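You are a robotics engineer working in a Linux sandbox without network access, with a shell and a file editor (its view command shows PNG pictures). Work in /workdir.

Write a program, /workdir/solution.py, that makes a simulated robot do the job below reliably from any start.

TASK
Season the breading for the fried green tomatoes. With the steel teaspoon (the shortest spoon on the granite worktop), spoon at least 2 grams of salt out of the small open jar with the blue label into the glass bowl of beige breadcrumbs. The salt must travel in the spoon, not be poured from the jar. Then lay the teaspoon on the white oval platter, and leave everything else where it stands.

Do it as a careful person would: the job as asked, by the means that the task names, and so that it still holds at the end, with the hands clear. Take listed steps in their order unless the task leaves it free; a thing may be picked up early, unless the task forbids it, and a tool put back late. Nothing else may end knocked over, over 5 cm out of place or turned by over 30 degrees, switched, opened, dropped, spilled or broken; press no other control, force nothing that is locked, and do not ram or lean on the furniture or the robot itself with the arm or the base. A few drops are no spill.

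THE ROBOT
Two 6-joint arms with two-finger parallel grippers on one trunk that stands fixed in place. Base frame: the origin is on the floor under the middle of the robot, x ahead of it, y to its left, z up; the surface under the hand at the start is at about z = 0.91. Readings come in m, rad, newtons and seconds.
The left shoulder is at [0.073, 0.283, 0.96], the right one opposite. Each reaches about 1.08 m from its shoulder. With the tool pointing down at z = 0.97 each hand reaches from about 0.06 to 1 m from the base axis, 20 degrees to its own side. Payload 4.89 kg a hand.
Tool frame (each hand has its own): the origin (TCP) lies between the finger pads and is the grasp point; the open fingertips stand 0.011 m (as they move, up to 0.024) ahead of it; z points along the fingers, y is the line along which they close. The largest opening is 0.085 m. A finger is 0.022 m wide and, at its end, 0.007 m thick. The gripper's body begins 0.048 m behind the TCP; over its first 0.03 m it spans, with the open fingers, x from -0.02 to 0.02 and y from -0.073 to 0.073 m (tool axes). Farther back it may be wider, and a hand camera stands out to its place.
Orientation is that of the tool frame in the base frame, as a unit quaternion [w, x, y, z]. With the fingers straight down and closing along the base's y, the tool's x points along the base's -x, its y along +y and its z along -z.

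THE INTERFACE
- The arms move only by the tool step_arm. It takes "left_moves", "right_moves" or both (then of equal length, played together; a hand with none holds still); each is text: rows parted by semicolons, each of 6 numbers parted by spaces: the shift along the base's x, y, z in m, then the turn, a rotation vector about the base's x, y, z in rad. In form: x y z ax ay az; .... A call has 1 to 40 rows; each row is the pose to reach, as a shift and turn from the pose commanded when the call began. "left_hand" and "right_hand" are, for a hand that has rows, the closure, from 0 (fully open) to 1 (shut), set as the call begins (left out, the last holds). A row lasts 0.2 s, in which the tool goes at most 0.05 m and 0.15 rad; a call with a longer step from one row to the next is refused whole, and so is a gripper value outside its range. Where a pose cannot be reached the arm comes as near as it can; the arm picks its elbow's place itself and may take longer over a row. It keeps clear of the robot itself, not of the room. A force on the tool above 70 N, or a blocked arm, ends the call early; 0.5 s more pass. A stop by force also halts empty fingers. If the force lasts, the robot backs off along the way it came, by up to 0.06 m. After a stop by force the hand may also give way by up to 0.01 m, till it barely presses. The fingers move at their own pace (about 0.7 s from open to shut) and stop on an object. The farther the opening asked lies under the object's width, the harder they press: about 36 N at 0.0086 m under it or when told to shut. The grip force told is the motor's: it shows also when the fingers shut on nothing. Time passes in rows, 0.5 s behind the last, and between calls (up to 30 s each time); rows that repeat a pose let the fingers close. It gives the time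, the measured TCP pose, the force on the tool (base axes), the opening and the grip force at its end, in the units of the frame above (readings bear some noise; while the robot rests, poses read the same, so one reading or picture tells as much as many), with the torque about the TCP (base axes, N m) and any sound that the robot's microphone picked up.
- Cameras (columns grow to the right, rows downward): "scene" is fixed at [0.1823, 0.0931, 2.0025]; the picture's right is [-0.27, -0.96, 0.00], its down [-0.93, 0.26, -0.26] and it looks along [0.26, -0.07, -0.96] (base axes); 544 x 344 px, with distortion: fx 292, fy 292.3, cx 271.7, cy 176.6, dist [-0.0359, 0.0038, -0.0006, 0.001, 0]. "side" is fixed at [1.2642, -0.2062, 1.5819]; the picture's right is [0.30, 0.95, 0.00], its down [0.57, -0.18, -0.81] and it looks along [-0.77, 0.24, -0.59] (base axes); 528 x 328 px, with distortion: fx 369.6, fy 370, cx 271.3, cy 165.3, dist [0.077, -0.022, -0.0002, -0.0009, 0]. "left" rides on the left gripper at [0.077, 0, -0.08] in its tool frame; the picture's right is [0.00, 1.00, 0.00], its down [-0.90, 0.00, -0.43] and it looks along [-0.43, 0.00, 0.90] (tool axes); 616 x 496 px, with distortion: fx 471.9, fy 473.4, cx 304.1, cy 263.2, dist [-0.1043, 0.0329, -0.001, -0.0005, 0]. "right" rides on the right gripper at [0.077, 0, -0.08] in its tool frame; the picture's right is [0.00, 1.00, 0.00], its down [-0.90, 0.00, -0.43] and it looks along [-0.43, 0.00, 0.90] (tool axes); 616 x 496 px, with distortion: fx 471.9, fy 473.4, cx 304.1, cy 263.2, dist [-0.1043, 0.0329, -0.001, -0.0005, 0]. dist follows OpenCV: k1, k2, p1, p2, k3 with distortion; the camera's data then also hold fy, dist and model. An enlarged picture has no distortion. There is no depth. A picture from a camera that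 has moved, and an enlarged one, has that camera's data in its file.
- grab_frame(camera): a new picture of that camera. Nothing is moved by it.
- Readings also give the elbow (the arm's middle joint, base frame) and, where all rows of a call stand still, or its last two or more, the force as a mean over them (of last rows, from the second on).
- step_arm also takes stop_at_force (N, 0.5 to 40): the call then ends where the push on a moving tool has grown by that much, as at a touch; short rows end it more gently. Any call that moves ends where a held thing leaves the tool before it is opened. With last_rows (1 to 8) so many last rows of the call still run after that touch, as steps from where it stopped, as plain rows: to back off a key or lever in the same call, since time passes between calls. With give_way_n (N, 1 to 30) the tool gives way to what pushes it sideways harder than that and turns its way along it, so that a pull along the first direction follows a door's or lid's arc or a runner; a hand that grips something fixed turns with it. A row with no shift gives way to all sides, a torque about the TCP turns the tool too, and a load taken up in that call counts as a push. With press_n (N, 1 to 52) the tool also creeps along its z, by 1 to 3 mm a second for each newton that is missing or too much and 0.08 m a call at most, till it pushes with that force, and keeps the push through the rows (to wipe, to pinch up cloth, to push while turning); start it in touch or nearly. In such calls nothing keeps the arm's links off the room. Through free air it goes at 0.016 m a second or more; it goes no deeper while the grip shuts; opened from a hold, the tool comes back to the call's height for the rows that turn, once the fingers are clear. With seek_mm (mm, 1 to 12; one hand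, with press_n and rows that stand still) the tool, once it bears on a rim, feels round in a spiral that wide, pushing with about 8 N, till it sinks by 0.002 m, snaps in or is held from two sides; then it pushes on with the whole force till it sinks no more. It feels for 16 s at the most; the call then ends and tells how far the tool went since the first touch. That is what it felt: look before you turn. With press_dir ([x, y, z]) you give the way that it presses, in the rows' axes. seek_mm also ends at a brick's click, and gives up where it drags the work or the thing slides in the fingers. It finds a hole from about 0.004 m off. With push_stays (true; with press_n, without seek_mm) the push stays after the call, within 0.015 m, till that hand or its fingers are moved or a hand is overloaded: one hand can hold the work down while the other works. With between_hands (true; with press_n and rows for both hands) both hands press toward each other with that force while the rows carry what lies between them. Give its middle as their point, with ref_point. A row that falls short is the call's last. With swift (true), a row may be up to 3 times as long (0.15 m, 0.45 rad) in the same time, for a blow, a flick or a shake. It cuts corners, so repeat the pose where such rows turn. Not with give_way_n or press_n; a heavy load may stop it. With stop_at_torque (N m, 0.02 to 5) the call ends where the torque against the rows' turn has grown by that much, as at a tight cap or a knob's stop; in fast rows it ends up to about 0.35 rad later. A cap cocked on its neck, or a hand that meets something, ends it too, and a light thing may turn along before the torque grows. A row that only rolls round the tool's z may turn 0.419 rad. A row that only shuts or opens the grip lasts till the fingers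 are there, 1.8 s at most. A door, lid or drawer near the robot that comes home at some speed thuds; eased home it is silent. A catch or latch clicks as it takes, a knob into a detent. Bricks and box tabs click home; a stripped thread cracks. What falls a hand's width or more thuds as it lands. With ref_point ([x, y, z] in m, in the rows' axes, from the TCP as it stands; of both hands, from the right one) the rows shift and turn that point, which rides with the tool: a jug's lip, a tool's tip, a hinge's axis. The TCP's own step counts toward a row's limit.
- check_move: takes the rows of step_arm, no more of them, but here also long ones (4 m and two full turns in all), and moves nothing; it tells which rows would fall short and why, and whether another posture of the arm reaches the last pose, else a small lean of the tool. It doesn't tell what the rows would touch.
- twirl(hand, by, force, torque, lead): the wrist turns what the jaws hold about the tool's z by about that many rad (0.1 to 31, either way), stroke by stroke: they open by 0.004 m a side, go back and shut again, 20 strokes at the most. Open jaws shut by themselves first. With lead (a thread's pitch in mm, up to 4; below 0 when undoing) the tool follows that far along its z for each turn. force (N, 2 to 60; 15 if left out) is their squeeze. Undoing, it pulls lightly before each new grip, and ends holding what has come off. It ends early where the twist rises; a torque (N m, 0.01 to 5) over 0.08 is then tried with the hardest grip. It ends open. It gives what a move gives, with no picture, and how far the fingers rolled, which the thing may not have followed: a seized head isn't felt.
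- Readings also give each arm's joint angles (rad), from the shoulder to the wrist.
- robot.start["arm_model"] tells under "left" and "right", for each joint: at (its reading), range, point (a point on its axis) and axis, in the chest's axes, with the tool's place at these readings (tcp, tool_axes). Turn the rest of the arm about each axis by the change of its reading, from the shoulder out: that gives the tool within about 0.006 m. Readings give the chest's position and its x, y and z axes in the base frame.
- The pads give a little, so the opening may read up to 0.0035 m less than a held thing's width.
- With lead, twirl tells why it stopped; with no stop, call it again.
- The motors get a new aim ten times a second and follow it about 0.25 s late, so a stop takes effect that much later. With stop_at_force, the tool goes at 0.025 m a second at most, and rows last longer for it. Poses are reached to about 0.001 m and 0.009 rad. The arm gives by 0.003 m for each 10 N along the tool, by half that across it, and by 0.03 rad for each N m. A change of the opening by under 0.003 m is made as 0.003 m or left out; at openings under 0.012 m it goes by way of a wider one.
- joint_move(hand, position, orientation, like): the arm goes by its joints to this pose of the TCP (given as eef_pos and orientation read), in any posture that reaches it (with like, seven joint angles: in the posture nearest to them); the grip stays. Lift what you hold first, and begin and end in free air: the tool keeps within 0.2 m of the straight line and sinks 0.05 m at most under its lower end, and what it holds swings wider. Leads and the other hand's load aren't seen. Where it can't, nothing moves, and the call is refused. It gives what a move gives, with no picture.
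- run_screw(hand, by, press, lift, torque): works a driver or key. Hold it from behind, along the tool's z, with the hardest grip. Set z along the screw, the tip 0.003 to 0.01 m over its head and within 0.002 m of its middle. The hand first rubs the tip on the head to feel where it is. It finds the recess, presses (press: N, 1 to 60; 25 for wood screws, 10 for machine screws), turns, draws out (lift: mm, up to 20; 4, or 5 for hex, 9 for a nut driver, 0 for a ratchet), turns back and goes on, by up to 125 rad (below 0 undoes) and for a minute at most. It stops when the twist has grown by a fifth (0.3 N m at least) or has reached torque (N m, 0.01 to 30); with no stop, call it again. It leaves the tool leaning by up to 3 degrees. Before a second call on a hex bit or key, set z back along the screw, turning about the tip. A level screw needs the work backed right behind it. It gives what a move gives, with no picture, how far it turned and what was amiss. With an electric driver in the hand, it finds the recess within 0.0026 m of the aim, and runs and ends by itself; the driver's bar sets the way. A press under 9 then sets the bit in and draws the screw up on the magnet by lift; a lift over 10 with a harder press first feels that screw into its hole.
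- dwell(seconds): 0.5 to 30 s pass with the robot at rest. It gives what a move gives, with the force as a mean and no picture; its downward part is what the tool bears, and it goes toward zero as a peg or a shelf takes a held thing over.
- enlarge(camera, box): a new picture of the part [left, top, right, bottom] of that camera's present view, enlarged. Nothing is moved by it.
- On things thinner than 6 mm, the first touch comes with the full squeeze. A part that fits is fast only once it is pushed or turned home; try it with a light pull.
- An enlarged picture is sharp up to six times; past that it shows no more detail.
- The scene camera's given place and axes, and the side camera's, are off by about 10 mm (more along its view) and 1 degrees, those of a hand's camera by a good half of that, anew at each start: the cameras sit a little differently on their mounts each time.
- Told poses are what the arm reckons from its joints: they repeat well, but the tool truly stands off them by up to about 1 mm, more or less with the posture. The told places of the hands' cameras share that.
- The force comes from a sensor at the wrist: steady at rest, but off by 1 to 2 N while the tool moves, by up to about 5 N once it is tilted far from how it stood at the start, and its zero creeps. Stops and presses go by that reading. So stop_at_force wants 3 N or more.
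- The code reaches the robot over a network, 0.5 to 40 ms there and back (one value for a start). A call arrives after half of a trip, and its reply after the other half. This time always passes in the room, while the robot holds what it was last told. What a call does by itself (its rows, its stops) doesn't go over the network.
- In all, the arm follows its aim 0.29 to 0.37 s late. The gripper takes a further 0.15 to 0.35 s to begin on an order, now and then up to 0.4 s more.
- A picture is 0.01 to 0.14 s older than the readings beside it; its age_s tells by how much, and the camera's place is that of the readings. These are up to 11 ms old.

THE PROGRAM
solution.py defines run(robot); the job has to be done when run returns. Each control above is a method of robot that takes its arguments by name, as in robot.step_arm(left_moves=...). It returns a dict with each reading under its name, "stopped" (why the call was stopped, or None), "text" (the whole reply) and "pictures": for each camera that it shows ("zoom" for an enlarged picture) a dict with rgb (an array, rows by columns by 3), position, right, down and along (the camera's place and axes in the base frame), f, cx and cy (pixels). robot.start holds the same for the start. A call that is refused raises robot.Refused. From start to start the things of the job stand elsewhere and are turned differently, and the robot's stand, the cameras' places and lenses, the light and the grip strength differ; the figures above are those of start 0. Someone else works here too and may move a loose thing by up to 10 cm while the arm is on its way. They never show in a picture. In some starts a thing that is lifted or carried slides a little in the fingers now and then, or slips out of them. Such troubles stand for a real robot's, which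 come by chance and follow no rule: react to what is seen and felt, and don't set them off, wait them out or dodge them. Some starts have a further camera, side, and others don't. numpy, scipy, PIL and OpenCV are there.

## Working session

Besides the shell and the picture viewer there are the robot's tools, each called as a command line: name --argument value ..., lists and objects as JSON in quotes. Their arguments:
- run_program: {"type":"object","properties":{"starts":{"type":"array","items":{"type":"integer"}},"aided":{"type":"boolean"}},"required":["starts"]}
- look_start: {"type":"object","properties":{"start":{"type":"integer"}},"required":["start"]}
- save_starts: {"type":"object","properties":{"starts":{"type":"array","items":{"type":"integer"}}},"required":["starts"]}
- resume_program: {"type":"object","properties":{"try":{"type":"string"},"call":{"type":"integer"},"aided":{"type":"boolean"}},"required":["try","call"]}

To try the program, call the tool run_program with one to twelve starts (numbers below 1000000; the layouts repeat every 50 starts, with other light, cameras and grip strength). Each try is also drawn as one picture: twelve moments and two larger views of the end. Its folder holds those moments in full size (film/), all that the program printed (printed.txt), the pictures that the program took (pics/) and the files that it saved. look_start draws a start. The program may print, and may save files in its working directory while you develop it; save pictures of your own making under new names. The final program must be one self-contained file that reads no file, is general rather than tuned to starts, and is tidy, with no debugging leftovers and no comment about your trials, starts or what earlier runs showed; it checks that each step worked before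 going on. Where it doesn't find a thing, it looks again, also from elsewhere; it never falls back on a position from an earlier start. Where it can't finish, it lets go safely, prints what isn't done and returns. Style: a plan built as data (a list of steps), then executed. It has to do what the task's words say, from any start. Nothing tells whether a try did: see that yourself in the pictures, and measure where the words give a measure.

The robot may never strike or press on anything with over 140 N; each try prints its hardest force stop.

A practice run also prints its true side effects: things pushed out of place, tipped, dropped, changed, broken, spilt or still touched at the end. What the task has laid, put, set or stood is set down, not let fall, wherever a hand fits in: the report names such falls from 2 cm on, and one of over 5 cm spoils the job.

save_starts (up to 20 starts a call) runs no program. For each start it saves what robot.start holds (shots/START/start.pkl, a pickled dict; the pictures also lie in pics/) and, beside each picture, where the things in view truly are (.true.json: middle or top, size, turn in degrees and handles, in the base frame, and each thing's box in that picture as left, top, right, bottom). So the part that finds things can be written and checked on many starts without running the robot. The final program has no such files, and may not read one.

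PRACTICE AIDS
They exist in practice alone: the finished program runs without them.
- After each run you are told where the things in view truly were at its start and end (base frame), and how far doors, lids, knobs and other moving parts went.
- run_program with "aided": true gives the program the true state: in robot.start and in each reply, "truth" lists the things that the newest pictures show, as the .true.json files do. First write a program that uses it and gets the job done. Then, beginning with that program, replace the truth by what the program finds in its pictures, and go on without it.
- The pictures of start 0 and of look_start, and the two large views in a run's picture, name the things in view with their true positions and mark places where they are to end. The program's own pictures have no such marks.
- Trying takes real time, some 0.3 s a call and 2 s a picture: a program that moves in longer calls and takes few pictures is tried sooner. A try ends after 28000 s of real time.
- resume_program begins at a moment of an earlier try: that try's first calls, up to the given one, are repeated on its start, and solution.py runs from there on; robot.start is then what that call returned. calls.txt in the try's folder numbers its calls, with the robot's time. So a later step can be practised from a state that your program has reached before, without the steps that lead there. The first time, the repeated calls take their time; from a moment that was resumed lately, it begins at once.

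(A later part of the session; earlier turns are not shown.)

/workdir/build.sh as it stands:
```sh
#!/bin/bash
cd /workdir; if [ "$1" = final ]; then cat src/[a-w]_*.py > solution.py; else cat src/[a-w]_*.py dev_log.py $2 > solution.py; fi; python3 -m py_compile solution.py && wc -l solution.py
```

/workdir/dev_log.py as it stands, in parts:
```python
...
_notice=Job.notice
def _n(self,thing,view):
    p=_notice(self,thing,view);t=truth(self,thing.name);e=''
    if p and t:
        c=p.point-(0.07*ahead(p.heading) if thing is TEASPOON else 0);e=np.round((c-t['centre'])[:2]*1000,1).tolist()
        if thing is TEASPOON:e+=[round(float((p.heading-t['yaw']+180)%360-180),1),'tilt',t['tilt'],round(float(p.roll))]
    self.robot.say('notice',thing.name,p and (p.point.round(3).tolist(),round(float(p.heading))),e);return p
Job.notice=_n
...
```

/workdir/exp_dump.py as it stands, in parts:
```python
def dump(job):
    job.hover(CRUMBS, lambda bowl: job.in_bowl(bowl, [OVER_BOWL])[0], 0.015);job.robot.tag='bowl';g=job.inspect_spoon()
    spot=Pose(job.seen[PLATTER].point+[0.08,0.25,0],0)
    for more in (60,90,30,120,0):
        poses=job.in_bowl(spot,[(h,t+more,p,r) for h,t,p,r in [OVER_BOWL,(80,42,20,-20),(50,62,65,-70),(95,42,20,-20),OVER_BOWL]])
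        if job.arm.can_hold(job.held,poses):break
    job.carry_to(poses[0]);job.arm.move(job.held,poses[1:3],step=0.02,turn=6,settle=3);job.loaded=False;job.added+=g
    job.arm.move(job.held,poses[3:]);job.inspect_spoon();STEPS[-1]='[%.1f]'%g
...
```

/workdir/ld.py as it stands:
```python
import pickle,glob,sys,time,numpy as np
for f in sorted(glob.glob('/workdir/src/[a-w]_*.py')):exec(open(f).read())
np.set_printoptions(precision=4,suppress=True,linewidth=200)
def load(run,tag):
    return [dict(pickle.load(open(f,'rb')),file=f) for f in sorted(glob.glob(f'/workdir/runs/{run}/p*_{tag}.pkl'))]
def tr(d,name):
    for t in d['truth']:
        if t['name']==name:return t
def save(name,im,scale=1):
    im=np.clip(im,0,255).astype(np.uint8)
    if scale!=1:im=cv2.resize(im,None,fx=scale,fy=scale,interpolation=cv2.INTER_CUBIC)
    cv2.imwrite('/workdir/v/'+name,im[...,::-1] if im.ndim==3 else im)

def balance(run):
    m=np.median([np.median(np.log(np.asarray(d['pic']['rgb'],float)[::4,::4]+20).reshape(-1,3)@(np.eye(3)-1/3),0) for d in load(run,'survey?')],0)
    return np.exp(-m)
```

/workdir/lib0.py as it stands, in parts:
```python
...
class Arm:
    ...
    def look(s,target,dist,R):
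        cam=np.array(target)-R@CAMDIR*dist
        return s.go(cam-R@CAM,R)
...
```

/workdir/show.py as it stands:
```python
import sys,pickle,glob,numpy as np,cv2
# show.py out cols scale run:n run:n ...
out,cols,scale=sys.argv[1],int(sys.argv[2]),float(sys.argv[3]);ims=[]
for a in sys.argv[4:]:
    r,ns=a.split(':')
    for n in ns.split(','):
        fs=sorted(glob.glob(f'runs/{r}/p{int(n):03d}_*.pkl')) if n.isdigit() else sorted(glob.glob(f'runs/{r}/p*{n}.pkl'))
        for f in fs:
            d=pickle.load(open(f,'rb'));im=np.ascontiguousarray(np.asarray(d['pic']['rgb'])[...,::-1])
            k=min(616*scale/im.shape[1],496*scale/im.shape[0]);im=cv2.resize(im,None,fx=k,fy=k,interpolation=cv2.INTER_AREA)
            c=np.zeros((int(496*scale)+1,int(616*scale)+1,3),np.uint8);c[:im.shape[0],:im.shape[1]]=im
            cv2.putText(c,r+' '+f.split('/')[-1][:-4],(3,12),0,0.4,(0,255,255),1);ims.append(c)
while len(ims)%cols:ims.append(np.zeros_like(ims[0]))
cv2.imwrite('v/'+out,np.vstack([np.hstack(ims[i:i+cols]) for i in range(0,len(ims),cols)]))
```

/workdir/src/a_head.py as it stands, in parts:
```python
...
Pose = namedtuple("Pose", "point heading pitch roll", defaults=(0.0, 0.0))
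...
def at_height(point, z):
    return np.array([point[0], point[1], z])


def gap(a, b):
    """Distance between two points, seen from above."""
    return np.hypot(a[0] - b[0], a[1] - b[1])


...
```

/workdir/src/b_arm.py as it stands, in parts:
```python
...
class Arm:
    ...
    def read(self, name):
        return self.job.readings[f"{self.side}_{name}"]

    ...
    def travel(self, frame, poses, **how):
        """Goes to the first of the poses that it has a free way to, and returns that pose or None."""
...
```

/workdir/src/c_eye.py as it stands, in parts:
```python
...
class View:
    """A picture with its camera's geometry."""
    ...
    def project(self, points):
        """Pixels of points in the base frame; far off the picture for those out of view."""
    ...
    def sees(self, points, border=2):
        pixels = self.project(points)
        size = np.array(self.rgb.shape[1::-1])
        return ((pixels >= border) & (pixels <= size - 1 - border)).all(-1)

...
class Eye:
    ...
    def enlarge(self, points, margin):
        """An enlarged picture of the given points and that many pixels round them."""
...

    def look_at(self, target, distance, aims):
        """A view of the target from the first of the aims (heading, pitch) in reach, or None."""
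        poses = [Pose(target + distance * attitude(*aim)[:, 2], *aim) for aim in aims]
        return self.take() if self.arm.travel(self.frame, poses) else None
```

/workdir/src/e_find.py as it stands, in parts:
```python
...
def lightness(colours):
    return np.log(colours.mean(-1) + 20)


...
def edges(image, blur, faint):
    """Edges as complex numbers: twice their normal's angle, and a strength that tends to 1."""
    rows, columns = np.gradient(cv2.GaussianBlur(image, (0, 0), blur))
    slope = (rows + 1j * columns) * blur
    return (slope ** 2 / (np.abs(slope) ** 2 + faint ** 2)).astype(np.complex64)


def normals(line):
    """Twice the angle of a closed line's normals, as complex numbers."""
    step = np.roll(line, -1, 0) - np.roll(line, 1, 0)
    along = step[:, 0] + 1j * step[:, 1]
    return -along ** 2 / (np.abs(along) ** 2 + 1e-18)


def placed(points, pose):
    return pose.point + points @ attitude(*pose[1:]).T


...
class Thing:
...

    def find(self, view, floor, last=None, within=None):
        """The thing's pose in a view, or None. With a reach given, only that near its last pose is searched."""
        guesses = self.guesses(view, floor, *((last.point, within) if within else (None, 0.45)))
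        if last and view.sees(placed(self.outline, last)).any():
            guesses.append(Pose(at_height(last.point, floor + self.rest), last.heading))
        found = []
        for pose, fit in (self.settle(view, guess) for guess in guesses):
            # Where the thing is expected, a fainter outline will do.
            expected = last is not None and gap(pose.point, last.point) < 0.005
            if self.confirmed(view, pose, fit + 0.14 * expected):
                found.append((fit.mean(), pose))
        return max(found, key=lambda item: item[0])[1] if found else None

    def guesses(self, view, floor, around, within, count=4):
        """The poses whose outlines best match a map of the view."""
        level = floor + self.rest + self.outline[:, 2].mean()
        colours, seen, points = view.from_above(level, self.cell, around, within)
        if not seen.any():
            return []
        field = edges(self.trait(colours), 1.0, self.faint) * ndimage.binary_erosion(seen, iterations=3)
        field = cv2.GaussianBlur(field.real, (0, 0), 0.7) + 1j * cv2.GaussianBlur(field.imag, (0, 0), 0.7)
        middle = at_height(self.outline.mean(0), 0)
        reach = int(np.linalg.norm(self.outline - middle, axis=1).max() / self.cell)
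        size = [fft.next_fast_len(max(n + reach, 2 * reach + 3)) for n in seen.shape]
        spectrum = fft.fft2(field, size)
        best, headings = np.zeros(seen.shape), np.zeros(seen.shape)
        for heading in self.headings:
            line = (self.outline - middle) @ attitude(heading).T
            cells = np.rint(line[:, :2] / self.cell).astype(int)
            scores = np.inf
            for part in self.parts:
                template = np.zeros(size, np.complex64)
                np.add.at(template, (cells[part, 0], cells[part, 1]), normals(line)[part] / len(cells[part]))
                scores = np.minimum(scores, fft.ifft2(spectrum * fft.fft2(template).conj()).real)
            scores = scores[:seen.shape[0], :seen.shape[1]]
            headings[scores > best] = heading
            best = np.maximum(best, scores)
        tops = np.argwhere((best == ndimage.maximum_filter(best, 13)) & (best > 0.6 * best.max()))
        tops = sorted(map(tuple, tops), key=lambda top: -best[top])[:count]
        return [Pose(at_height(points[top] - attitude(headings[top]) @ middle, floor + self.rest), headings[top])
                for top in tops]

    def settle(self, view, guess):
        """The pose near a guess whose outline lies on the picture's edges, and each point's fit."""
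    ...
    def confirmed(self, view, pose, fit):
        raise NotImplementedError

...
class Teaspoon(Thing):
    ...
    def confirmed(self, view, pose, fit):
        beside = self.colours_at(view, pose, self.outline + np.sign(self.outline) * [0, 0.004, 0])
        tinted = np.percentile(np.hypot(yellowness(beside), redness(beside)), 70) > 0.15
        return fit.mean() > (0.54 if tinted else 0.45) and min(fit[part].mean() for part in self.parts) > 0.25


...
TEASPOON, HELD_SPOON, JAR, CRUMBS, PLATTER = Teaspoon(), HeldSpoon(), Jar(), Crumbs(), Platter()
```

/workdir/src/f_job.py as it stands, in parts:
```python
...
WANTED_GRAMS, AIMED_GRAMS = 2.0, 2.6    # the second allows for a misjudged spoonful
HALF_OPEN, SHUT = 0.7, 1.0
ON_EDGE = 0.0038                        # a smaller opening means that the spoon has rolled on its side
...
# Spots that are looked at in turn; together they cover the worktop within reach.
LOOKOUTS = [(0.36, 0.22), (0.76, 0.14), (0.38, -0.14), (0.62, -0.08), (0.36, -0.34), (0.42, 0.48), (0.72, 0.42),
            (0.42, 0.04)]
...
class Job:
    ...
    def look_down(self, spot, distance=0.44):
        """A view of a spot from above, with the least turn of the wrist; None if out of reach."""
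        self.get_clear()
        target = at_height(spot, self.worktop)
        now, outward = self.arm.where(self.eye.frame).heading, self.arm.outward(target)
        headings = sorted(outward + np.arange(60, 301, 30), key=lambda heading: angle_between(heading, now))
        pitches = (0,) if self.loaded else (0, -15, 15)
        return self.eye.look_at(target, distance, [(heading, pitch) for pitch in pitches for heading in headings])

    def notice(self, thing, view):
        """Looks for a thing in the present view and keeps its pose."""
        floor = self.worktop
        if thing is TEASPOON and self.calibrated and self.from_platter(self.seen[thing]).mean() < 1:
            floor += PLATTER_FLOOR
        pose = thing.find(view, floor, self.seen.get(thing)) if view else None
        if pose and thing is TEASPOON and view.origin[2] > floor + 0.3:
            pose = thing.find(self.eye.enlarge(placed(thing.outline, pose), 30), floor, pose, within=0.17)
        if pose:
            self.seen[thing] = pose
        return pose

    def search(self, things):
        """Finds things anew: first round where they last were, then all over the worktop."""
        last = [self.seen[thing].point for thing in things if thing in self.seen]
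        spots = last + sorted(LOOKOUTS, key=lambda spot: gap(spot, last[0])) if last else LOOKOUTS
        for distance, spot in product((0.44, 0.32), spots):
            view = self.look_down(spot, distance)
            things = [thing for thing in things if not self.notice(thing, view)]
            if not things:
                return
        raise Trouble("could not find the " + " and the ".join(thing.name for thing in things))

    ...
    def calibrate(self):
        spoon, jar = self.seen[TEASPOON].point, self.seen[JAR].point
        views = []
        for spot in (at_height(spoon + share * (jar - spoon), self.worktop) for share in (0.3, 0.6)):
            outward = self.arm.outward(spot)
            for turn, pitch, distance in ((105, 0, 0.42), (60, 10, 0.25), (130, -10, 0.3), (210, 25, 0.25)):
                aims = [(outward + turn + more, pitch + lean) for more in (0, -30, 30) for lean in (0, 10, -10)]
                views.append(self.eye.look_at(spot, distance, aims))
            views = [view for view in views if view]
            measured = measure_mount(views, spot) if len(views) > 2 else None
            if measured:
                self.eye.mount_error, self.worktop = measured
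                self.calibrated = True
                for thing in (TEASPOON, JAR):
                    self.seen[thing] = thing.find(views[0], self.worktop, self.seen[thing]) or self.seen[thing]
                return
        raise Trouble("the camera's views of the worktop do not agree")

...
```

```bash
cd /workdir && export OMP_NUM_THREADS=1; cat > t41.py <<'EOF'
exec(open('/workdir/ld.py').read())
C=pickle.load(open('cand0.pkl','rb'))+pickle.load(open('cand1.pkl','rb'))
for zoom in (False,True):
  for tinted in (False,True):
    c=[x for x in C if x['zoom']==zoom and (x['tint']>0.15)==tinted]
    T=[x for x in c if x['err']<0.025 and x['dh']<8];F=[x for x in c if not(x['err']<0.025 and x['dh']<8)]
    print('zoom',zoom,'tinted',tinted,len(T),len(F))
    if T:print('  true mean',np.percentile([x['fit'].mean() for x in T],[0,2,10,50]),'part',np.percentile([min(x['parts']) for x in T],[0,2,10,50]))
    if F:print('  false mean',np.percentile([x['fit'].mean() for x in F],[50,90,98,100]),'part',np.percentile([min(x['parts']) for x in F],[50,90,98,100]))
print('false accepted')
for x in C:
    if not(x['err']<0.025 and x['dh']<8) and x['fit'].mean()>(0.54 if x['tint']>0.15 else 0.45)-0.03 and min(x['parts'])>0.22:
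        print(x['f'][5:],'%.2f'%x['fit'].mean(),np.round(x['parts'],2),'tint %.2f err %.3f dh %.0f roll %.0f'%(x['tint'],x['err'],x['dh'],x['pose'][3]),x['pose'][0][:2].round(2))
EOF
python3 t41.py | head -70
```

```text
zoom False tinted False 217 1282
  true mean [0.3084 0.3306 0.3788 0.534 ] part [0.1033 0.2087 0.2769 0.4152]
  false mean [0.3748 0.462  0.5047 0.5466] part [0.2647 0.3504 0.4269 0.5014]
zoom False tinted True 10 744
  true mean [0.2941 0.2966 0.3067 0.316 ] part [0.1464 0.1615 0.2216 0.2824]
  false mean [0.4084 0.4986 0.5387 0.6228] part [0.3022 0.412  0.501  0.5272]
zoom True tinted False 214 546
  true mean [0.2455 0.3388 0.4012 0.6108] part [0.0154 0.0533 0.18   0.5468]
  false mean [0.2773 0.3656 0.4036 0.5179] part [0.1543 0.2872 0.3286 0.3555]
zoom True tinted True 0 64
  false mean [0.337  0.4124 0.4493 0.5159] part [0.2149 0.363  0.3841 0.3923]
false accepted
025_start15/p009_survey.pkl 0.44 [0.43 0.37 0.47] tint 0.06 err 0.172 dh 124 roll -25 [0.42 0.02]
025_start15/p009_survey.pkl 0.51 [0.28 0.58 0.56] tint 0.63 err 0.422 dh 0 roll -17 [0.45 0.25]
026_start0/p010_survey.pkl 0.48 [0.4  0.39 0.55] tint 0.13 err 0.552 dh 127 roll -25 [0.74 0.26]
026_start0/p010_survey.pkl 0.45 [0.38 0.32 0.53] tint 0.11 err 0.558 dh 124 roll -24 [0.75 0.26]
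026_start0/p090_settle_spoon.pkl 0.42 [0.4  0.45 0.42] tint 0.09 err 0.143 dh 36 roll 18 [ 0.21 -0.11]
026_start0/p123_settle_spoon.pkl 0.43 [0.4  0.46 0.42] tint 0.09 err 0.140 dh 36 roll 20 [ 0.21 -0.11]
026_start0/p123_settle_spoon.pkl 0.44 [0.28 0.44 0.49] tint 0.11 err 0.152 dh 48 roll 8 [ 0.2 -0.1]
026_start0/p191_settle_spoon.pkl 0.45 [0.25 0.5  0.49] tint 0.05 err 0.218 dh 27 roll -20 [ 0.3  -0.38]
026_start0/p233_settle_spoon.pkl 0.45 [0.36 0.34 0.53] tint 0.09 err 0.130 dh 34 roll 25 [ 0.21 -0.11]
026_start0/p233_settle_spoon.pkl 0.49 [0.34 0.44 0.55] tint 0.13 err 0.145 dh 44 roll -25 [ 0.19 -0.1 ]
026_start0/p285_settle_spoon.pkl 0.45 [0.4  0.47 0.46] tint 0.08 err 0.233 dh 129 roll -7 [ 0.2  -0.29]
026_start0/p310_settle_spoon.pkl 0.44 [0.4  0.39 0.48] tint 0.09 err 0.139 dh 37 roll 25 [ 0.21 -0.12]
026_start0/p343_settle_spoon.pkl 0.45 [0.36 0.34 0.53] tint 0.09 err 0.137 dh 36 roll 25 [ 0.21 -0.11]
026_start0/p343_settle_spoon.pkl 0.44 [0.29 0.38 0.51] tint 0.11 err 0.151 dh 50 roll -1 [ 0.19 -0.1 ]
026_start0/p376_settle_spoon.pkl 0.48 [0.33 0.39 0.58] tint 0.11 err 0.140 dh 48 roll -25 [ 0.19 -0.09]
026_start0/p441_settle_spoon.pkl 0.45 [0.41 0.47 0.45] tint 0.08 err 0.232 dh 127 roll -7 [ 0.2  -0.29]
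026_start0/p526_settle_spoon.pkl 0.45 [0.42 0.48 0.44] tint 0.08 err 0.231 dh 132 roll 24 [ 0.2  -0.29]
026_start0/p578_settle_spoon.pkl 0.44 [0.23 0.51 0.48] tint 0.06 err 0.107 dh 31 roll -15 [ 0.29 -0.24]
026_start0/p585_settle_spoon.pkl 0.46 [0.26 0.49 0.5 ] tint 0.05 err 0.216 dh 27 roll -25 [ 0.3  -0.38]
026_start0/p655_settle_spoon.pkl 0.43 [0.25 0.49 0.47] tint 0.06 err 0.108 dh 30 roll -22 [ 0.29 -0.25]
026_start0/p661_settle_spoon.pkl 0.46 [0.24 0.49 0.51] tint 0.05 err 0.217 dh 27 roll -25 [ 0.3  -0.38]
026_start0/p758_settle_spoon.pkl 0.46 [0.41 0.49 0.46] tint 0.08 err 0.234 dh 129 roll -2 [ 0.2  -0.29]
026_start0/p758_settle_spoon.pkl 0.43 [0.32 0.35 0.5 ] tint 0.06 err 0.058 dh 51 roll 7 [ 0.31 -0.16]
026_start1/p009_survey.pkl 0.52 [0.34 0.74 0.47] tint 0.07 err 0.174 dh 110 roll -25 [0.46 0.01]
026_start11/p217_settle_spoon.pkl 0.45 [0.36 0.55 0.44] tint 0.04 err 0.052 dh 19 roll 11 [0.33 0.23]
026_start11/p217_settle_spoon.pkl 0.44 [0.29 0.44 0.49] tint 0.03 err 0.020 dh 17 roll 25 [0.32 0.28]
026_start11/p257_settle_spoon.pkl 0.44 [0.25 0.49 0.48] tint 0.04 err 0.143 dh 4 roll 6 [0.35 0.13]
026_start11/p265_settle_spoon.pkl 0.46 [0.28 0.51 0.5 ] tint 0.04 err 0.345 dh 3 roll -3 [ 0.46 -0.04]
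026_start14/p009_survey.pkl 0.52 [0.31 0.3  0.69] tint 0.61 err 0.411 dh 135 roll 24 [0.45 0.23]
026_start14/p149_settle_spoon.pkl 0.43 [0.28 0.54 0.42] tint 0.13 err 0.081 dh 4 roll -25 [ 0.42 -0.09]
026_start8/p013_survey.pkl 0.45 [0.41 0.34 0.52] tint 0.09 err 0.235 dh 75 roll 25 [0.25 0.05]
027_start0/p010_survey.pkl 0.46 [0.37 0.34 0.54] tint 0.11 err 0.557 dh 124 roll -25 [0.75 0.26]
027_start0/p171_settle_spoon.pkl 0.47 [0.22 0.59 0.48] tint 0.08 err 0.112 dh 26 roll -12 [ 0.25 -0.19]
027_start0/p178_settle_spoon.pkl 0.46 [0.36 0.58 0.44] tint 0.08 err 0.178 dh 47 roll 20 [ 0.26 -0.29]
027_start0/p185_settle_spoon.pkl 0.55 [0.42 0.69 0.53] tint 0.49 err 0.496 dh 85 roll 21 [ 0.84 -0.03]
027_start0/p193_settle_spoon.pkl 0.43 [0.35 0.59 0.37] tint 0.15 err 0.373 dh 67 roll -10 [0.68 0.07]
027_start0/p199_settle_spoon.pkl 0.51 [0.35 0.48 0.58] tint 0.08 err 0.917 dh 40 roll -3 [0.68 0.71]
027_start0/p199_settle_spoon.pkl 0.47 [0.49 0.46 0.48] tint 0.06 err 0.945 dh 132 roll 20 [0.63 0.7 ]
027_start0/p199_settle_spoon.pkl 0.48 [0.45 0.65 0.41] tint 0.10 err 0.537 dh 90 roll -11 [0.67 0.33]
027_start0/p228_settle_spoon.pkl 0.46 [0.27 0.5  0.51] tint 0.05 err 0.221 dh 30 roll -25 [ 0.3  -0.38]
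027_start0/p238_settle_spoon.pkl 0.45 [0.4  0.46 0.46] tint 0.08 err 0.234 dh 132 roll -1 [ 0.2  -0.29]
027_start0/p280_settle_spoon.pkl 0.45 [0.4  0.47 0.46] tint 0.09 err 0.235 dh 131 roll -6 [ 0.2  -0.29]
027_start0/p343_settle_spoon.pkl 0.43 [0.24 0.5  0.46] tint 0.07 err 0.112 dh 33 roll -23 [ 0.29 -0.25]
027_start0/p360_settle_spoon.pkl 0.46 [0.43 0.48 0.46] tint 0.09 err 0.235 dh 131 roll -10 [ 0.2  -0.29]
027_start0/p371_settle_spoon.pkl 0.43 [0.24 0.49 0.46] tint 0.06 err 0.115 dh 33 roll -22 [ 0.29 -0.25]
027_start0/p378_settle_spoon.pkl 0.46 [0.25 0.5  0.5 ] tint 0.05 err 0.219 dh 30 roll -25 [ 0.3  -0.38]
027_start0/p378_settle_spoon.pkl 0.43 [0.26 0.32 0.54] tint 0.06 err 0.124 dh 46 roll 25 [ 0.28 -0.24]
027_start0/p388_settle_spoon.pkl 0.46 [0.41 0.47 0.46] tint 0.09 err 0.236 dh 130 roll -16 [ 0.2 -0.3]
027_start0/p399_settle_spoon.pkl 0.44 [0.25 0.5  0.46] tint 0.06 err 0.112 dh 33 roll -23 [ 0.29 -0.25]
027_start0/p406_settle_spoon.pkl 0.45 [0.24 0.49 0.49] tint 0.06 err 0.221 dh 30 roll -25 [ 0.3  -0.38]
027_start0/p416_settle_spoon.pkl 0.47 [0.4  0.49 0.47] tint 0.09 err 0.235 dh 132 roll -14 [ 0.2  -0.29]
027_start0/p427_settle_spoon.pkl 0.43 [0.24 0.49 0.46] tint 0.06 err 0.113 dh 33 roll -24 [ 0.29 -0.25]
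027_start0/p433_settle_spoon.pkl 0.46 [0.26 0.52 0.5 ] tint 0.05 err 0.221 dh 30 roll -22 [ 0.3  -0.38]
027_start0/p443_settle_spoon.pkl 0.45 [0.4  0.49 0.45] tint 0.08 err 0.233 dh 131 roll -7 [ 0.2  -0.29]
027_start0/p454_settle_spoon.pkl 0.42 [0.24 0.48 0.45] tint 0.07 err 0.114 dh 33 roll -18 [ 0.29 -0.25]
027_start0/p460_settle_spoon.pkl 0.47 [0.27 0.52 0.5 ] tint 0.06 err 0.222 dh 30 roll -20 [ 0.3  -0.38]
027_start0/p475_settle_spoon.pkl 0.47 [0.43 0.47 0.49] tint 0.08 err 0.234 dh 130 roll -25 [ 0.2  -0.29]
027_start0/p543_settle_spoon.pkl 0.46 [0.42 0.48 0.46] tint 0.08 err 0.235 dh 132 roll -2 [ 0.2  -0.29]Traceback (most recent call last):
  File "/workdir/t41.py", line 13, in <module>
    print(x['f'][5:],'%.2f'%x['fit'].mean(),np.round(x['parts'],2),'tint %.2f err %.3f dh %.0f roll %.0f'%(x['tint'],x['err'],x['dh'],x['pose'][3]),x['pose'][0][:2].round(2))
    ~~~~~^^^^^^^^^^^^^^^^^^^^^^^^^^^^^^^^^^^^^^^^^^^^^^^^^^^^^^^^^^^^^^^^^^^^^^^^^^^^^^^^^^^^^^^^^^^^^^^^^^^^^^^^^^^^^^^^^^^^^^^^^^^^^^^^^^^^^^^^^^^^^^^^^^^^^^^^^^^^^^^^^^^^^
BrokenPipeError: [Errno 32] Broken pipe
```

```bash
cd /workdir && export OMP_NUM_THREADS=1; cat > t42.py <<'EOF'
exec(open('/workdir/ld.py').read())
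C=pickle.load(open('cand0.pkl','rb'))+pickle.load(open('cand1.pkl','rb'))
from collections import defaultdict
by=defaultdict(list)
for x in C:
    x['ok']=x['err']<0.025 and x['dh']<8;by[x['f']].append(x)
rows=[]
for f,xs in sorted(by.items()):
    if not xs[0]['zoom']:continue
    T=[x for x in xs if x['ok']];F=[x for x in xs if not x['ok']]
    bt=max(T,key=lambda x:x['fit'].mean()) if T else None;bf=max(F,key=lambda x:x['fit'].mean()) if F else None
    rows.append((f,bt,bf))
print('zoom pics',len(rows),'with true',sum(r[1] is not None for r in rows))
print('true best',np.percentile([r[1]['fit'].mean() for r in rows if r[1]],[0,2,5,10,25,50]))
for f,bt,bf in rows:
    if bt and bt['fit'].mean()<0.52:print('T',f[5:],'%.2f'%bt['fit'].mean(),np.round(bt['parts'],2),'roll %.0f'%bt['pose'][3])
for f,bt,bf in rows:
    if bf and bf['fit'].mean()>0.40:print('F',f[5:],'%.2f'%bf['fit'].mean(),np.round(bf['parts'],2),'tint %.2f err %.3f dh %.0f roll %.0f'%(bf['tint'],bf['err'],bf['dh'],bf['pose'][3]),bt and '%.2f'%bt['fit'].mean())
EOF
python3 t42.py | head -70
```

```text
zoom pics 256 with true 168
true best [0.2666 0.402  0.4474 0.4979 0.5755 0.6265]
T 024_start13/p042_survey_zoom.pkl 0.49 [0.65 0.48 0.45] roll -3
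T 026_start0/p058_settle_spoon_zoom.pkl 0.50 [0.76 0.77 0.29] roll 10
T 026_start0/p442_settle_spoon_zoom.pkl 0.51 [0.5  0.59 0.47] roll 2
T 026_start0/p695_settle_spoon_zoom.pkl 0.51 [0.75 0.78 0.3 ] roll 12
T 026_start14/p245_settle_spoon_zoom.pkl 0.51 [0.57 0.79 0.36] roll -7
T 027_start0/p365_settle_spoon_zoom.pkl 0.39 [0.33 0.34 0.43] roll 0
T 027_start0/p379_settle_spoon_zoom.pkl 0.39 [0.29 0.36 0.44] roll 0
T 027_start0/p407_settle_spoon_zoom.pkl 0.38 [0.3  0.35 0.43] roll -1
T 027_start0/p663_settle_spoon_zoom.pkl 0.48 [0.23 0.15 0.72] roll -25
T 027_start0/p677_settle_spoon_zoom.pkl 0.45 [0.26 0.11 0.69] roll -13
T 027_start0/p691_settle_spoon_zoom.pkl 0.47 [0.42 0.24 0.59] roll 7
T 027_start26/p219_settle_spoon_zoom.pkl 0.45 [0.12 0.34 0.62] roll 18
T 027_start26/p257_settle_spoon_zoom.pkl 0.43 [0.44 0.44 0.42] roll -13
T 027_start26/p267_settle_spoon_zoom.pkl 0.45 [0.27 0.51 0.48] roll 3
T 027_start26/p305_settle_spoon_zoom.pkl 0.47 [0.3  0.31 0.6 ] roll 21
T 027_start26/p364_settle_spoon_zoom.pkl 0.44 [0.33 0.19 0.61] roll 25
T 027_start26/p402_settle_spoon_zoom.pkl 0.49 [0.29 0.29 0.65] roll 24
T 027_start8/p196_settle_spoon_zoom.pkl 0.42 [0.17 0.27 0.58] roll 15
T 027_start8/p428_settle_spoon_zoom.pkl 0.27 [0.32 0.43 0.17] roll -4
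T 027_start8/p481_settle_spoon_zoom.pkl 0.44 [0.52 0.39 0.43] roll -12
T 028_start29/p073_settle_spoon_zoom.pkl 0.42 [0.45 0.56 0.35] roll -18
F 024_start13/p026_survey_zoom.pkl 0.41 [0.31 0.43 0.44] tint 0.02 err 0.788 dh 102 roll 4 None
F 026_start27/p011_survey_zoom.pkl 0.45 [0.24 0.39 0.55] tint 0.15 err 0.571 dh 179 roll 25 None
F 027_start0/p011_survey_zoom.pkl 0.45 [0.17 0.56 0.49] tint 0.43 err 0.592 dh 49 roll -25 None
F 027_start0/p186_settle_spoon_zoom.pkl 0.41 [0.39 0.49 0.38] tint 0.49 err 0.497 dh 90 roll 25 None
F 027_start14/p207_settle_spoon_zoom.pkl 0.44 [0.11 0.37 0.59] tint 0.04 err 0.788 dh 51 roll -8 None
F 027_start14/p315_settle_spoon_zoom.pkl 0.52 [0.22 0.29 0.73] tint 0.03 err 0.790 dh 47 roll 10 None
F 027_start14/p377_settle_spoon_zoom.pkl 0.41 [0.44 0.45 0.38] tint 0.41 err 0.528 dh 82 roll 24 None
F 027_start14/p493_settle_spoon_zoom.pkl 0.44 [0.09 0.36 0.59] tint 0.04 err 0.787 dh 51 roll -8 None
F 027_start14/p628_settle_spoon_zoom.pkl 0.41 [0.37 0.45 0.4 ] tint 0.38 err 0.528 dh 82 roll 25 None
F 027_start14/p641_settle_spoon_zoom.pkl 0.48 [0.17 0.23 0.7 ] tint 0.04 err 0.785 dh 48 roll -15 None
F 027_start14/p710_settle_spoon_zoom.pkl 0.45 [0.11 0.41 0.57] tint 0.04 err 0.788 dh 51 roll -8 None
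F 027_start14/p843_settle_spoon_zoom.pkl 0.41 [0.41 0.43 0.39] tint 0.46 err 0.529 dh 83 roll 21 None
F 028_start0/p011_survey_zoom.pkl 0.40 [0.22 0.32 0.5 ] tint 0.15 err 0.556 dh 131 roll 25 None
F 028_start0/p038_settle_spoon_zoom.pkl 0.41 [0.36 0.44 0.41] tint 0.06 err 0.937 dh 130 roll 1 None
F 028_start0/p042_settle_spoon_zoom.pkl 0.52 [0.32 0.62 0.53] tint 0.19 err 0.496 dh 99 roll 22 None
F 028_start58/p094_settle_spoon_zoom.pkl 0.42 [0.27 0.2  0.58] tint 0.09 err 0.012 dh 10 roll 3 None
```

```bash
cd /workdir && export OMP_NUM_THREADS=1; python3 show.py a.png 4 0.55 027_start0:365,663,691 027_start26:219,257,364 027_start8:196,428 028_start29:73 028_start58:94 027_start14:315,377
```

```text
(no output)
```

View /workdir/v/a.png

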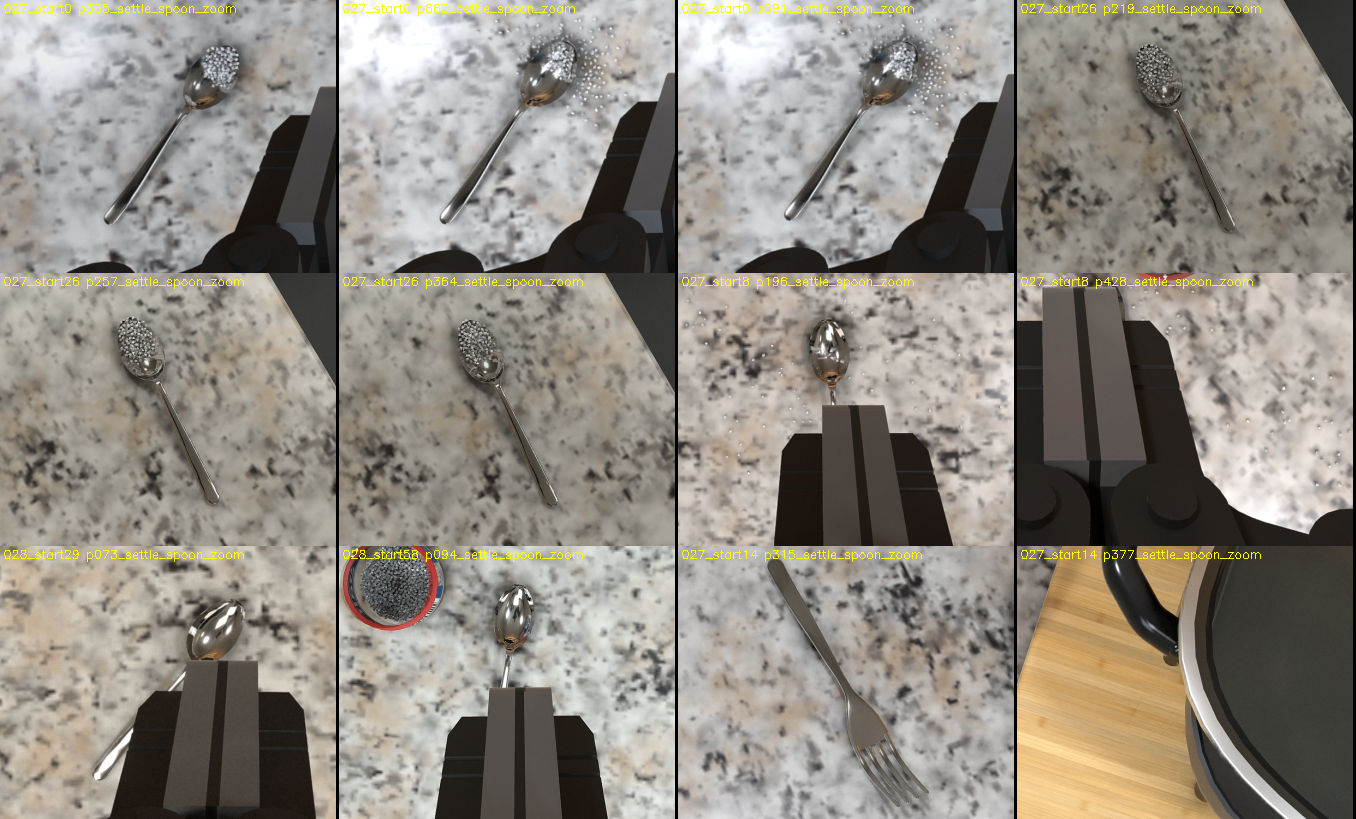

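```bash
cd /workdir && export OMP_NUM_THREADS=1; cat > t43.py <<'EOF'
exec(open('/workdir/ld.py').read())
C=pickle.load(open('cand0.pkl','rb'))+pickle.load(open('cand1.pkl','rb'))
from collections import defaultdict
by=defaultdict(list)
for x in C:
    x['ok']=x['err']<0.025 and x['dh']<8;by[x['f']].append(x)
R=[]
for f,xs in sorted(by.items()):
    if not xs[0]['zoom']:continue
    d=pickle.load(open(f,'rb'));v=View(d['pic'],d['mount'],d['balance'])
    T=[x for x in xs if x['ok']];sel=[max(T,key=lambda x:x['fit'].mean())] if T else []
    sel+=[x for x in xs if not x['ok'] and x['fit'].mean()>0.3]
    for x in sel:
        p=Pose(*x['pose']);O=TEASPOON.outline
        ppc=0.001*v.focal[0]/np.linalg.norm(p.point-v.origin)
        field=edges(lightness(v.rgb),max(0.7,0.35*ppc),0.04)
        def fits(line):
            px=v.project(placed(line,p))[:,::-1]
            return (ndimage.map_coordinates(field,px.T,order=1)*normals(px).conj()).real
        out=np.mean([fits(O+np.sign(O)*[0,k/1000,0]).mean() for k in (3,4,5,6,7,8)])
        side=max(np.mean([fits(O+[0,s*k/1000,0])[np.sign(O[:,1])==s].mean() for k in (3,4,5,6,7,8)]) for s in (-1,1))
        # mirror symmetry of the fit: both sides have to match
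        lr=min(x['fit'][q&(np.sign(O[:,1])==s)].mean() for s in (-1,1) for q in (TEASPOON.parts[0]|TEASPOON.parts[1],TEASPOON.parts[2]))
        R.append((x['ok'],x['fit'].mean(),min(x['parts']),out,side,lr,x['tint'],f[5:]))
pickle.dump(R,open('R.pkl','wb'))
A=np.array([r[:7] for r in R],float)
for k,n in enumerate(['mean','part','out','side','lr','tint'],1):
    print(n,'T',np.percentile(A[A[:,0]==1,k],[0,2,10,50,90,98,100]).round(2),'F',np.percentile(A[A[:,0]==0,k],[0,2,10,50,90,98,100]).round(2))
for r in sorted([r for r in R if not r[0]],key=lambda r:-r[1])[:16]:print('F',np.round(r[1:7],2),r[7])
for r in sorted([r for r in R if r[0]],key=lambda r:r[1])[:22]:print('T',np.round(r[1:7],2),r[7])
EOF
python3 t43.py
```

```text
mean T [0.27 0.4  0.5  0.63 0.67 0.7  0.75] F [0.3  0.3  0.31 0.35 0.39 0.45 0.52]
part T [0.11 0.17 0.36 0.56 0.64 0.66 0.71] F [0.01 0.04 0.12 0.24 0.32 0.38 0.39]
out T [-0.    0.01  0.01  0.06  0.09  0.11  0.13] F [-0.03 -0.    0.02  0.09  0.16  0.23  0.29]
side T [0.02 0.02 0.02 0.07 0.15 0.21 0.22] F [-0.02  0.02  0.03  0.14  0.2   0.28  0.33]
lr T [0.06 0.07 0.28 0.48 0.58 0.6  0.63] F [-0.03 -0.01  0.01  0.16  0.26  0.32  0.38]
tint T [0.01 0.01 0.02 0.02 0.04 0.07 0.09] F [0.02 0.02 0.03 0.09 0.26 0.62 0.85]
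F [0.52 0.22 0.1  0.15 0.11 0.03] 027_start14/p315_settle_spoon_zoom.pkl
F [0.52 0.32 0.12 0.14 0.38 0.19] 028_start0/p042_settle_spoon_zoom.pkl
F [0.48 0.17 0.11 0.22 0.04 0.04] 027_start14/p641_settle_spoon_zoom.pkl
F [0.45 0.24 0.25 0.33 0.21 0.15] 026_start27/p011_survey_zoom.pkl
F [0.45 0.17 0.18 0.24 0.32 0.43] 027_start0/p011_survey_zoom.pkl
F [0.45 0.13 0.29 0.31 0.19 0.83] 026_start27/p011_survey_zoom.pkl
F [0.45 0.11 0.11 0.16 0.21 0.04] 027_start14/p710_settle_spoon_zoom.pkl
F [0.44 0.11 0.12 0.17 0.2  0.04] 027_start14/p207_settle_spoon_zoom.pkl
F [0.44 0.09 0.12 0.17 0.23 0.04] 027_start14/p493_settle_spoon_zoom.pkl
F [0.43 0.38 0.1  0.14 0.35 0.48] 028_start0/p042_settle_spoon_zoom.pkl
F [0.43 0.15 0.11 0.17 0.06 0.42] 028_start0/p042_settle_spoon_zoom.pkl
F [0.42 0.2  0.04 0.08 0.13 0.09] 028_start58/p094_settle_spoon_zoom.pkl
F [0.41 0.31 0.03 0.06 0.33 0.02] 024_start13/p026_survey_zoom.pkl
F [0.41 0.38 0.15 0.17 0.24 0.49] 027_start0/p186_settle_spoon_zoom.pkl
F [0.41 0.38 0.15 0.17 0.24 0.49] 027_start0/p186_settle_spoon_zoom.pkl
F [0.41 0.34 0.14 0.15 0.25 0.09] 027_start14/p641_settle_spoon_zoom.pkl
T [0.27 0.17 0.04 0.05 0.12 0.08] 027_start8/p428_settle_spoon_zoom.pkl
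T [0.38 0.3  0.13 0.21 0.07 0.03] 027_start0/p407_settle_spoon_zoom.pkl
T [0.39 0.33 0.13 0.21 0.07 0.03] 027_start0/p365_settle_spoon_zoom.pkl
T [0.39 0.29 0.13 0.22 0.08 0.03] 027_start0/p379_settle_spoon_zoom.pkl
T [ 0.42  0.17 -0.    0.02  0.18  0.09] 027_start8/p196_settle_spoon_zoom.pkl
T [0.42 0.35 0.03 0.03 0.3  0.05] 028_start29/p073_settle_spoon_zoom.pkl
T [0.43 0.42 0.1  0.16 0.28 0.02] 027_start26/p257_settle_spoon_zoom.pkl
T [0.44 0.39 0.02 0.08 0.31 0.02] 027_start8/p481_settle_spoon_zoom.pkl
T [0.44 0.19 0.12 0.16 0.22 0.03] 027_start26/p364_settle_spoon_zoom.pkl
T [0.45 0.27 0.1  0.16 0.28 0.02] 027_start26/p267_settle_spoon_zoom.pkl
T [0.45 0.11 0.06 0.06 0.07 0.02] 027_start0/p677_settle_spoon_zoom.pkl
T [0.45 0.12 0.07 0.09 0.1  0.04] 027_start26/p219_settle_spoon_zoom.pkl
T [0.47 0.3  0.06 0.1  0.21 0.02] 027_start26/p305_settle_spoon_zoom.pkl
T [0.47 0.24 0.04 0.05 0.26 0.02] 027_start0/p691_settle_spoon_zoom.pkl
T [0.48 0.15 0.07 0.07 0.06 0.02] 027_start0/p663_settle_spoon_zoom.pkl
T [0.49 0.29 0.07 0.11 0.18 0.03] 027_start26/p402_settle_spoon_zoom.pkl
T [0.49 0.45 0.03 0.04 0.37 0.03] 024_start13/p042_survey_zoom.pkl
T [0.5  0.29 0.05 0.07 0.15 0.03] 026_start0/p058_settle_spoon_zoom.pkl
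T [0.51 0.47 0.05 0.1  0.39 0.03] 026_start0/p442_settle_spoon_zoom.pkl
T [0.51 0.36 0.05 0.07 0.25 0.04] 026_start14/p245_settle_spoon_zoom.pkl
T [0.51 0.3  0.05 0.07 0.14 0.03] 026_start0/p695_settle_spoon_zoom.pkl
T [0.53 0.42 0.08 0.11 0.43 0.04] 027_start8/p132_settle_spoon_zoom.pkl
```

```bash
cd /workdir && export OMP_NUM_THREADS=1; python3 - <<'EOF'
import re
p='src/e_find.py';s=open(p).read()
old=s[s.index('    def find(self, view, floor, last=None, within=None):'):s.index('    def guesses(')]
new='''    def find(self, view, floor, last, around=None, allowance=0.0):
        """The poses in a view that pass for the thing, the best first. Near its last one, a fainter outline does."""
        guesses = self.guesses(view, floor, around, 0.45 if around is None else 0.17)
        if last and view.sees(placed(self.outline, last)).any():
            guesses.append(Pose(at_height(last.point, floor + self.rest), last.heading))
        found = []
        for pose, fit in (self.settle(view, guess) for guess in guesses):
            moved = gap(pose.point, last.point) if last else np.inf
            if self.confirmed(view, pose, fit + allowance + 0.05 * (moved < 0.12) + 0.11 * (moved < 0.005)):
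                found.append((fit.mean(), pose))
        return [pose for _, pose in sorted(found, key=lambda item: -item[0])]

'''
s=s.replace(old,new)
s=s.replace('''70) > 0.15
        return fit.mean() > (0.54 if tinted else 0.45) and min(fit[part].mean() for part in self.parts) > 0.25''','''70) > 0.12
        return fit.mean() > (0.6 if tinted else 0.48) and min(fit[part].mean() for part in self.parts) > 0.29''')
open(p,'w').write(s)

p='src/f_job.py';s=open(p).read()
old=s[s.index('        pose = thing.find(view, floor, self.seen.get(thing)) if view else None'):s.index('    def search(')]
new='''        last = self.seen.get(thing)
        if thing is TEASPOON and view.origin[2] > floor + 0.3:
            # From afar a rim or a fork can pass for a spoon, so what looks like one gets a closer look.
            closer = (thing.find(self.eye.enlarge(placed(thing.outline, rough), 30), floor, last, rough.point)
                      for rough in thing.find(view, floor, last, allowance=0.1)[:2])
            poses = next(filter(None, closer), [])
        else:
            poses = thing.find(view, floor, last)
        if poses:
            self.seen[thing] = poses[0]
        return bool(poses)

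'''
s=s.replace(old,new)
s=s.replace('"""Looks for a thing in the present view and keeps its pose."""','"""Whether a thing is found in the present view; its pose is kept."""')
s=s.replace('''            view = self.look_down(spot, distance)
            things = [thing for thing in things if not self.notice(thing, view)]
''','''            if view := self.look_down(spot, distance):
                things = [thing for thing in things if not self.notice(thing, view)]
''')
s=s.replace('''                for thing in (TEASPOON, JAR):
                    self.seen[thing] = thing.find(views[0], self.worktop, self.seen[thing]) or self.seen[thing]
''','''                for thing in (TEASPOON, JAR):
                    if poses := thing.find(views[0], self.worktop, self.seen[thing]):
                        self.seen[thing] = poses[0]
''')
s=s.replace("LOOKOUTS = [(0.36, 0.22), (0.76, 0.14), (0.38, -0.14), (0.62","LOOKOUTS = [(0.36, 0.22), (0.38, -0.14), (0.76, 0.14), (0.62")
s=s.replace("HALF_OPEN, SHUT = 0.7, 1.0","OPEN, HALF_OPEN, SHUT = 0.0, 0.7, 1.0")
s=s.replace('''        return self.eye.look_at(target, distance, [(heading, pitch) for pitch in pitches for heading in headings])
''','''        aims = [(heading, pitch) for pitch in pitches for heading in headings]
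        # Open fingers are out of the camera's way.
        return self.eye.look_at(target, distance, aims, closure=None if self.held else OPEN)
''')
open(p,'w').write(s)
p='src/c_eye.py';s=open(p).read()
s=s.replace("def look_at(self, target, distance, aims):","def look_at(self, target, distance, aims, closure=None):").replace("self.arm.travel(self.frame, poses) else None","self.arm.travel(self.frame, poses, closure=closure) else None")
open(p,'w').write(s)
s=open('dev_log.py').read()
s=s.replace("p=_notice(self,thing,view);t=truth","ok=_notice(self,thing,view);p=self.seen[thing] if ok else None;t=truth").replace("round(float(p.heading))),e);return p","round(float(p.heading))),e);return ok")
open('dev_log.py','w').write(s)
EOF
cat sim.py | head -80; grep -n "notice\|\.find(" src/*.py
```

```text
exec(open('/workdir/ld.py').read())
import json,io,contextlib,collections
from multiprocessing import Pool
W=grip_frame(*WORKING_GRIP)
def layout(n,r):
    T={}
    for f in glob.glob(f'/workdir/shots/{n%30}/**/*.true.json',recursive=True):
        j=json.load(open(f));j=j if isinstance(j,list) else list(j.values())[0] if not 'things' in j else j['things']
        for t in j:T[t['name']]=t
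    return T
class Sim:
    class Refused(Exception):pass
    def __init__(s,n,things,r,slip):
        s.start=pickle.load(open(f'/workdir/shots/{n%30}/start.pkl','rb'));s.r=dict(s.start);s.r['stopped']=None;s.T=things;s.rng=r;s.slip=slip
        s.ch={k:Chain(s.start,k) for k in('left','right')};s.grip=None;s.t=0;s.cl=0;s.log=[];s.minfree=9
    def check_move(s,**k):return {'text':''}
    def tool(s,side):
        w,x,y,z=s.r[side+'_orientation'];return np.array(s.r[side+'_eef_pos']),Rotation.from_quat([x,y,z,w]).as_matrix()
    def frame(s):
        g=s.grip;d=s.slid;H=0.087
        oh=lambda a:np.array([-a,0,np.interp(a,SPOON_SHAPE[:,0],SPOON_SHAPE[:,2])-SPOON_TIP_HEIGHT-0.001])
        turn=attitude(0,np.degrees(s.sag/H));return Frame(g.origin+g.axes@(oh(H)-turn@oh(H-d)),g.axes@turn)
    def drop(s,noise):
        P=pose_of(s.frame(),*s.tool('left'));P=turned(P,s.rng.normal()*noise*400,0.07)
        z=0.9196+(0.006 if s.job.from_platter(P).mean()<1 else 0)
        s.T[TEASPOON]=Pose(at_height(P.point+s.rng.normal(size=3)*noise,z),P.heading);s.grip=None
    def step_arm(s,**k):
        side='left' if 'left_moves' in k else 'right';p0,t0=s.tool(side);q=np.array(s.r[side+'_joint angles'])[Chain.TURNING];r=s.r=dict(s.r);r['stopped']=None;s.t+=1
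        if side=='left' and 'left_hand' in k and k['left_hand']!=s.cl:
            s.cl=k['left_hand'];r['left_gripper_width']=0.026 if s.cl<1 else 0
            if s.cl<1 and s.grip:s.drop(0.0005)
            elif s.cl==1 and p0[2]<0.94 and s.job.pinching:
                P=s.T[TEASPOON];s.grip=Frame(t0.T@(P.point-p0),t0.T@attitude(P.heading));s.slid=0;s.sag=s.rng.uniform(0,0.004);r['left_gripper_width']=0.0072
                s.falls=s.slip and s.rng.random()<0.35
        last=np.zeros(6)
        for row in k[side+'_moves'].split(';'):
            v=np.array(row.split(),float);R=Rotation.from_rotvec(v[3:])
            assert np.linalg.norm(v[:3]-last[:3])<0.05 and (R*Rotation.from_rotvec(last[3:]).inv()).magnitude()<0.15,'long';last=v
            p,t=p0+v[:3],R.as_matrix()@t0;q=s.ch[side].solve(p,t,q);assert q is not None;s.t+=0.2
            x,y,z,w=Rotation.from_matrix(t).as_quat();a=np.zeros(7);a[Chain.TURNING]=q
            r.update({side+'_eef_pos':p,side+'_orientation':[w,x,y,z],side+'_joint angles':a})
            if side=='right':continue
            low=(p+Arm.HULL@t.T)[:,2].min()
            if s.grip:
                if s.slip and s.rng.random()<0.028:d=s.rng.uniform(0.002,0.008);s.slid+=d;s.sag+=d*s.rng.uniform(0.3,1.0)
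                if s.slid>0.055 or s.falls and p[2]>1.0:
                    s.log.append('FELL' if s.slid>0.055 else 'slip');s.drop(0.008);r['stopped']='left the tool';r['left_gripper_width']=0;break
                P=pose_of(s.frame(),p,t);low=min(low,placed(np.array([-0.02,0,-0.0096]),P)[2])
            if 'stop_at_force' in k and low<0.91+(0.006 if gap(p,s.T[PLATTER].point)<0.1 else 0):r['stopped']='touch';break
        return r
def pic(eye):
    place,tool=eye.arm.tool();right,down,along=(tool@eye.axes).T
    return eye.view_of(dict(eye.first,position=place+tool@eye.origin,right=right,down=down,along=along))
Eye.take=pic
def notice(self,thing,view):
    if view is None:return None
    P=self.robot.T[thing]
    if thing is TEASPOON and self.robot.grip:return None
    if view.sees(placed(thing.outline,P)).mean()>(0.85 if thing in(TEASPOON,JAR) else 0.6):self.seen[thing]=P;return P
Job.notice=notice
def inspect(self):
    g=self.arm.held=self.robot.frame();slide,_,sag=W.axes.T@(g.origin-W.origin);self.grip_is_good=bool(self.fits(slide,sag)) if hasattr(self,'fits') else -0.005<slide<0.01 and -0.016<sag<0.008
    return 1.8 if self.loaded else 0
Job.inspect_spoon=inspect
measure_mount=lambda v,s:(np.zeros(6),0.91);Thing.find=lambda *a,**k:None
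_p=Job.pinch
def pinch(self,g):
    self.pinching=True
    try:_p(self,g)
    finally:self.pinching=False
Job.pinch=pinch;Job.pinching=False
_i=Job.__init__
def init(self,robot):robot.job=self;_i(self,robot)
Job.__init__=init
def make(seed,moved):
    r=np.random.default_rng(seed);dx=r.choice([0,0,0.05]);dy=r.choice([-0.05,0,0.05]);P=lambda x,y,h=0:Pose(np.array([x,y,0.91]),h)
    while True:
        T={CRUMBS:P(0.821+dx,0.134+dy),PLATTER:P(0.32+dx-r.uniform(0,0.04),0.25+dy+r.uniform(-0.04,0.07),90+r.uniform(-6,6)),JAR:P(r.uniform(0.37,0.53)+dx,r.uniform(-0.07,0.02)+dy)}
        h=r.uniform(-180,180);T[TEASPOON]=Pose(np.array([r.uniform(0.265,0.39)+dx,r.uniform(-0.25,-0.07)+dy,0.9196])+0.07*ahead(h),h)
        if moved:
src/f_job.py:119:    def notice(self, thing, view):
src/f_job.py:127:            closer = (thing.find(self.eye.enlarge(placed(thing.outline, rough), 30), floor, last, rough.point)
src/f_job.py:128:                      for rough in thing.find(view, floor, last, allowance=0.1)[:2])
src/f_job.py:131:            poses = thing.find(view, floor, last)
src/f_job.py:142:                things = [thing for thing in things if not self.notice(thing, view)]
src/f_job.py:152:            in_view = self.notice(thing, self.eye.take())
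src/f_job.py:191:            self.notice(JAR, view)
src/f_job.py:192:            if not self.notice(TEASPOON, view):
src/f_job.py:301:                    if poses := thing.find(views[0], self.worktop, self.seen[thing]):
```

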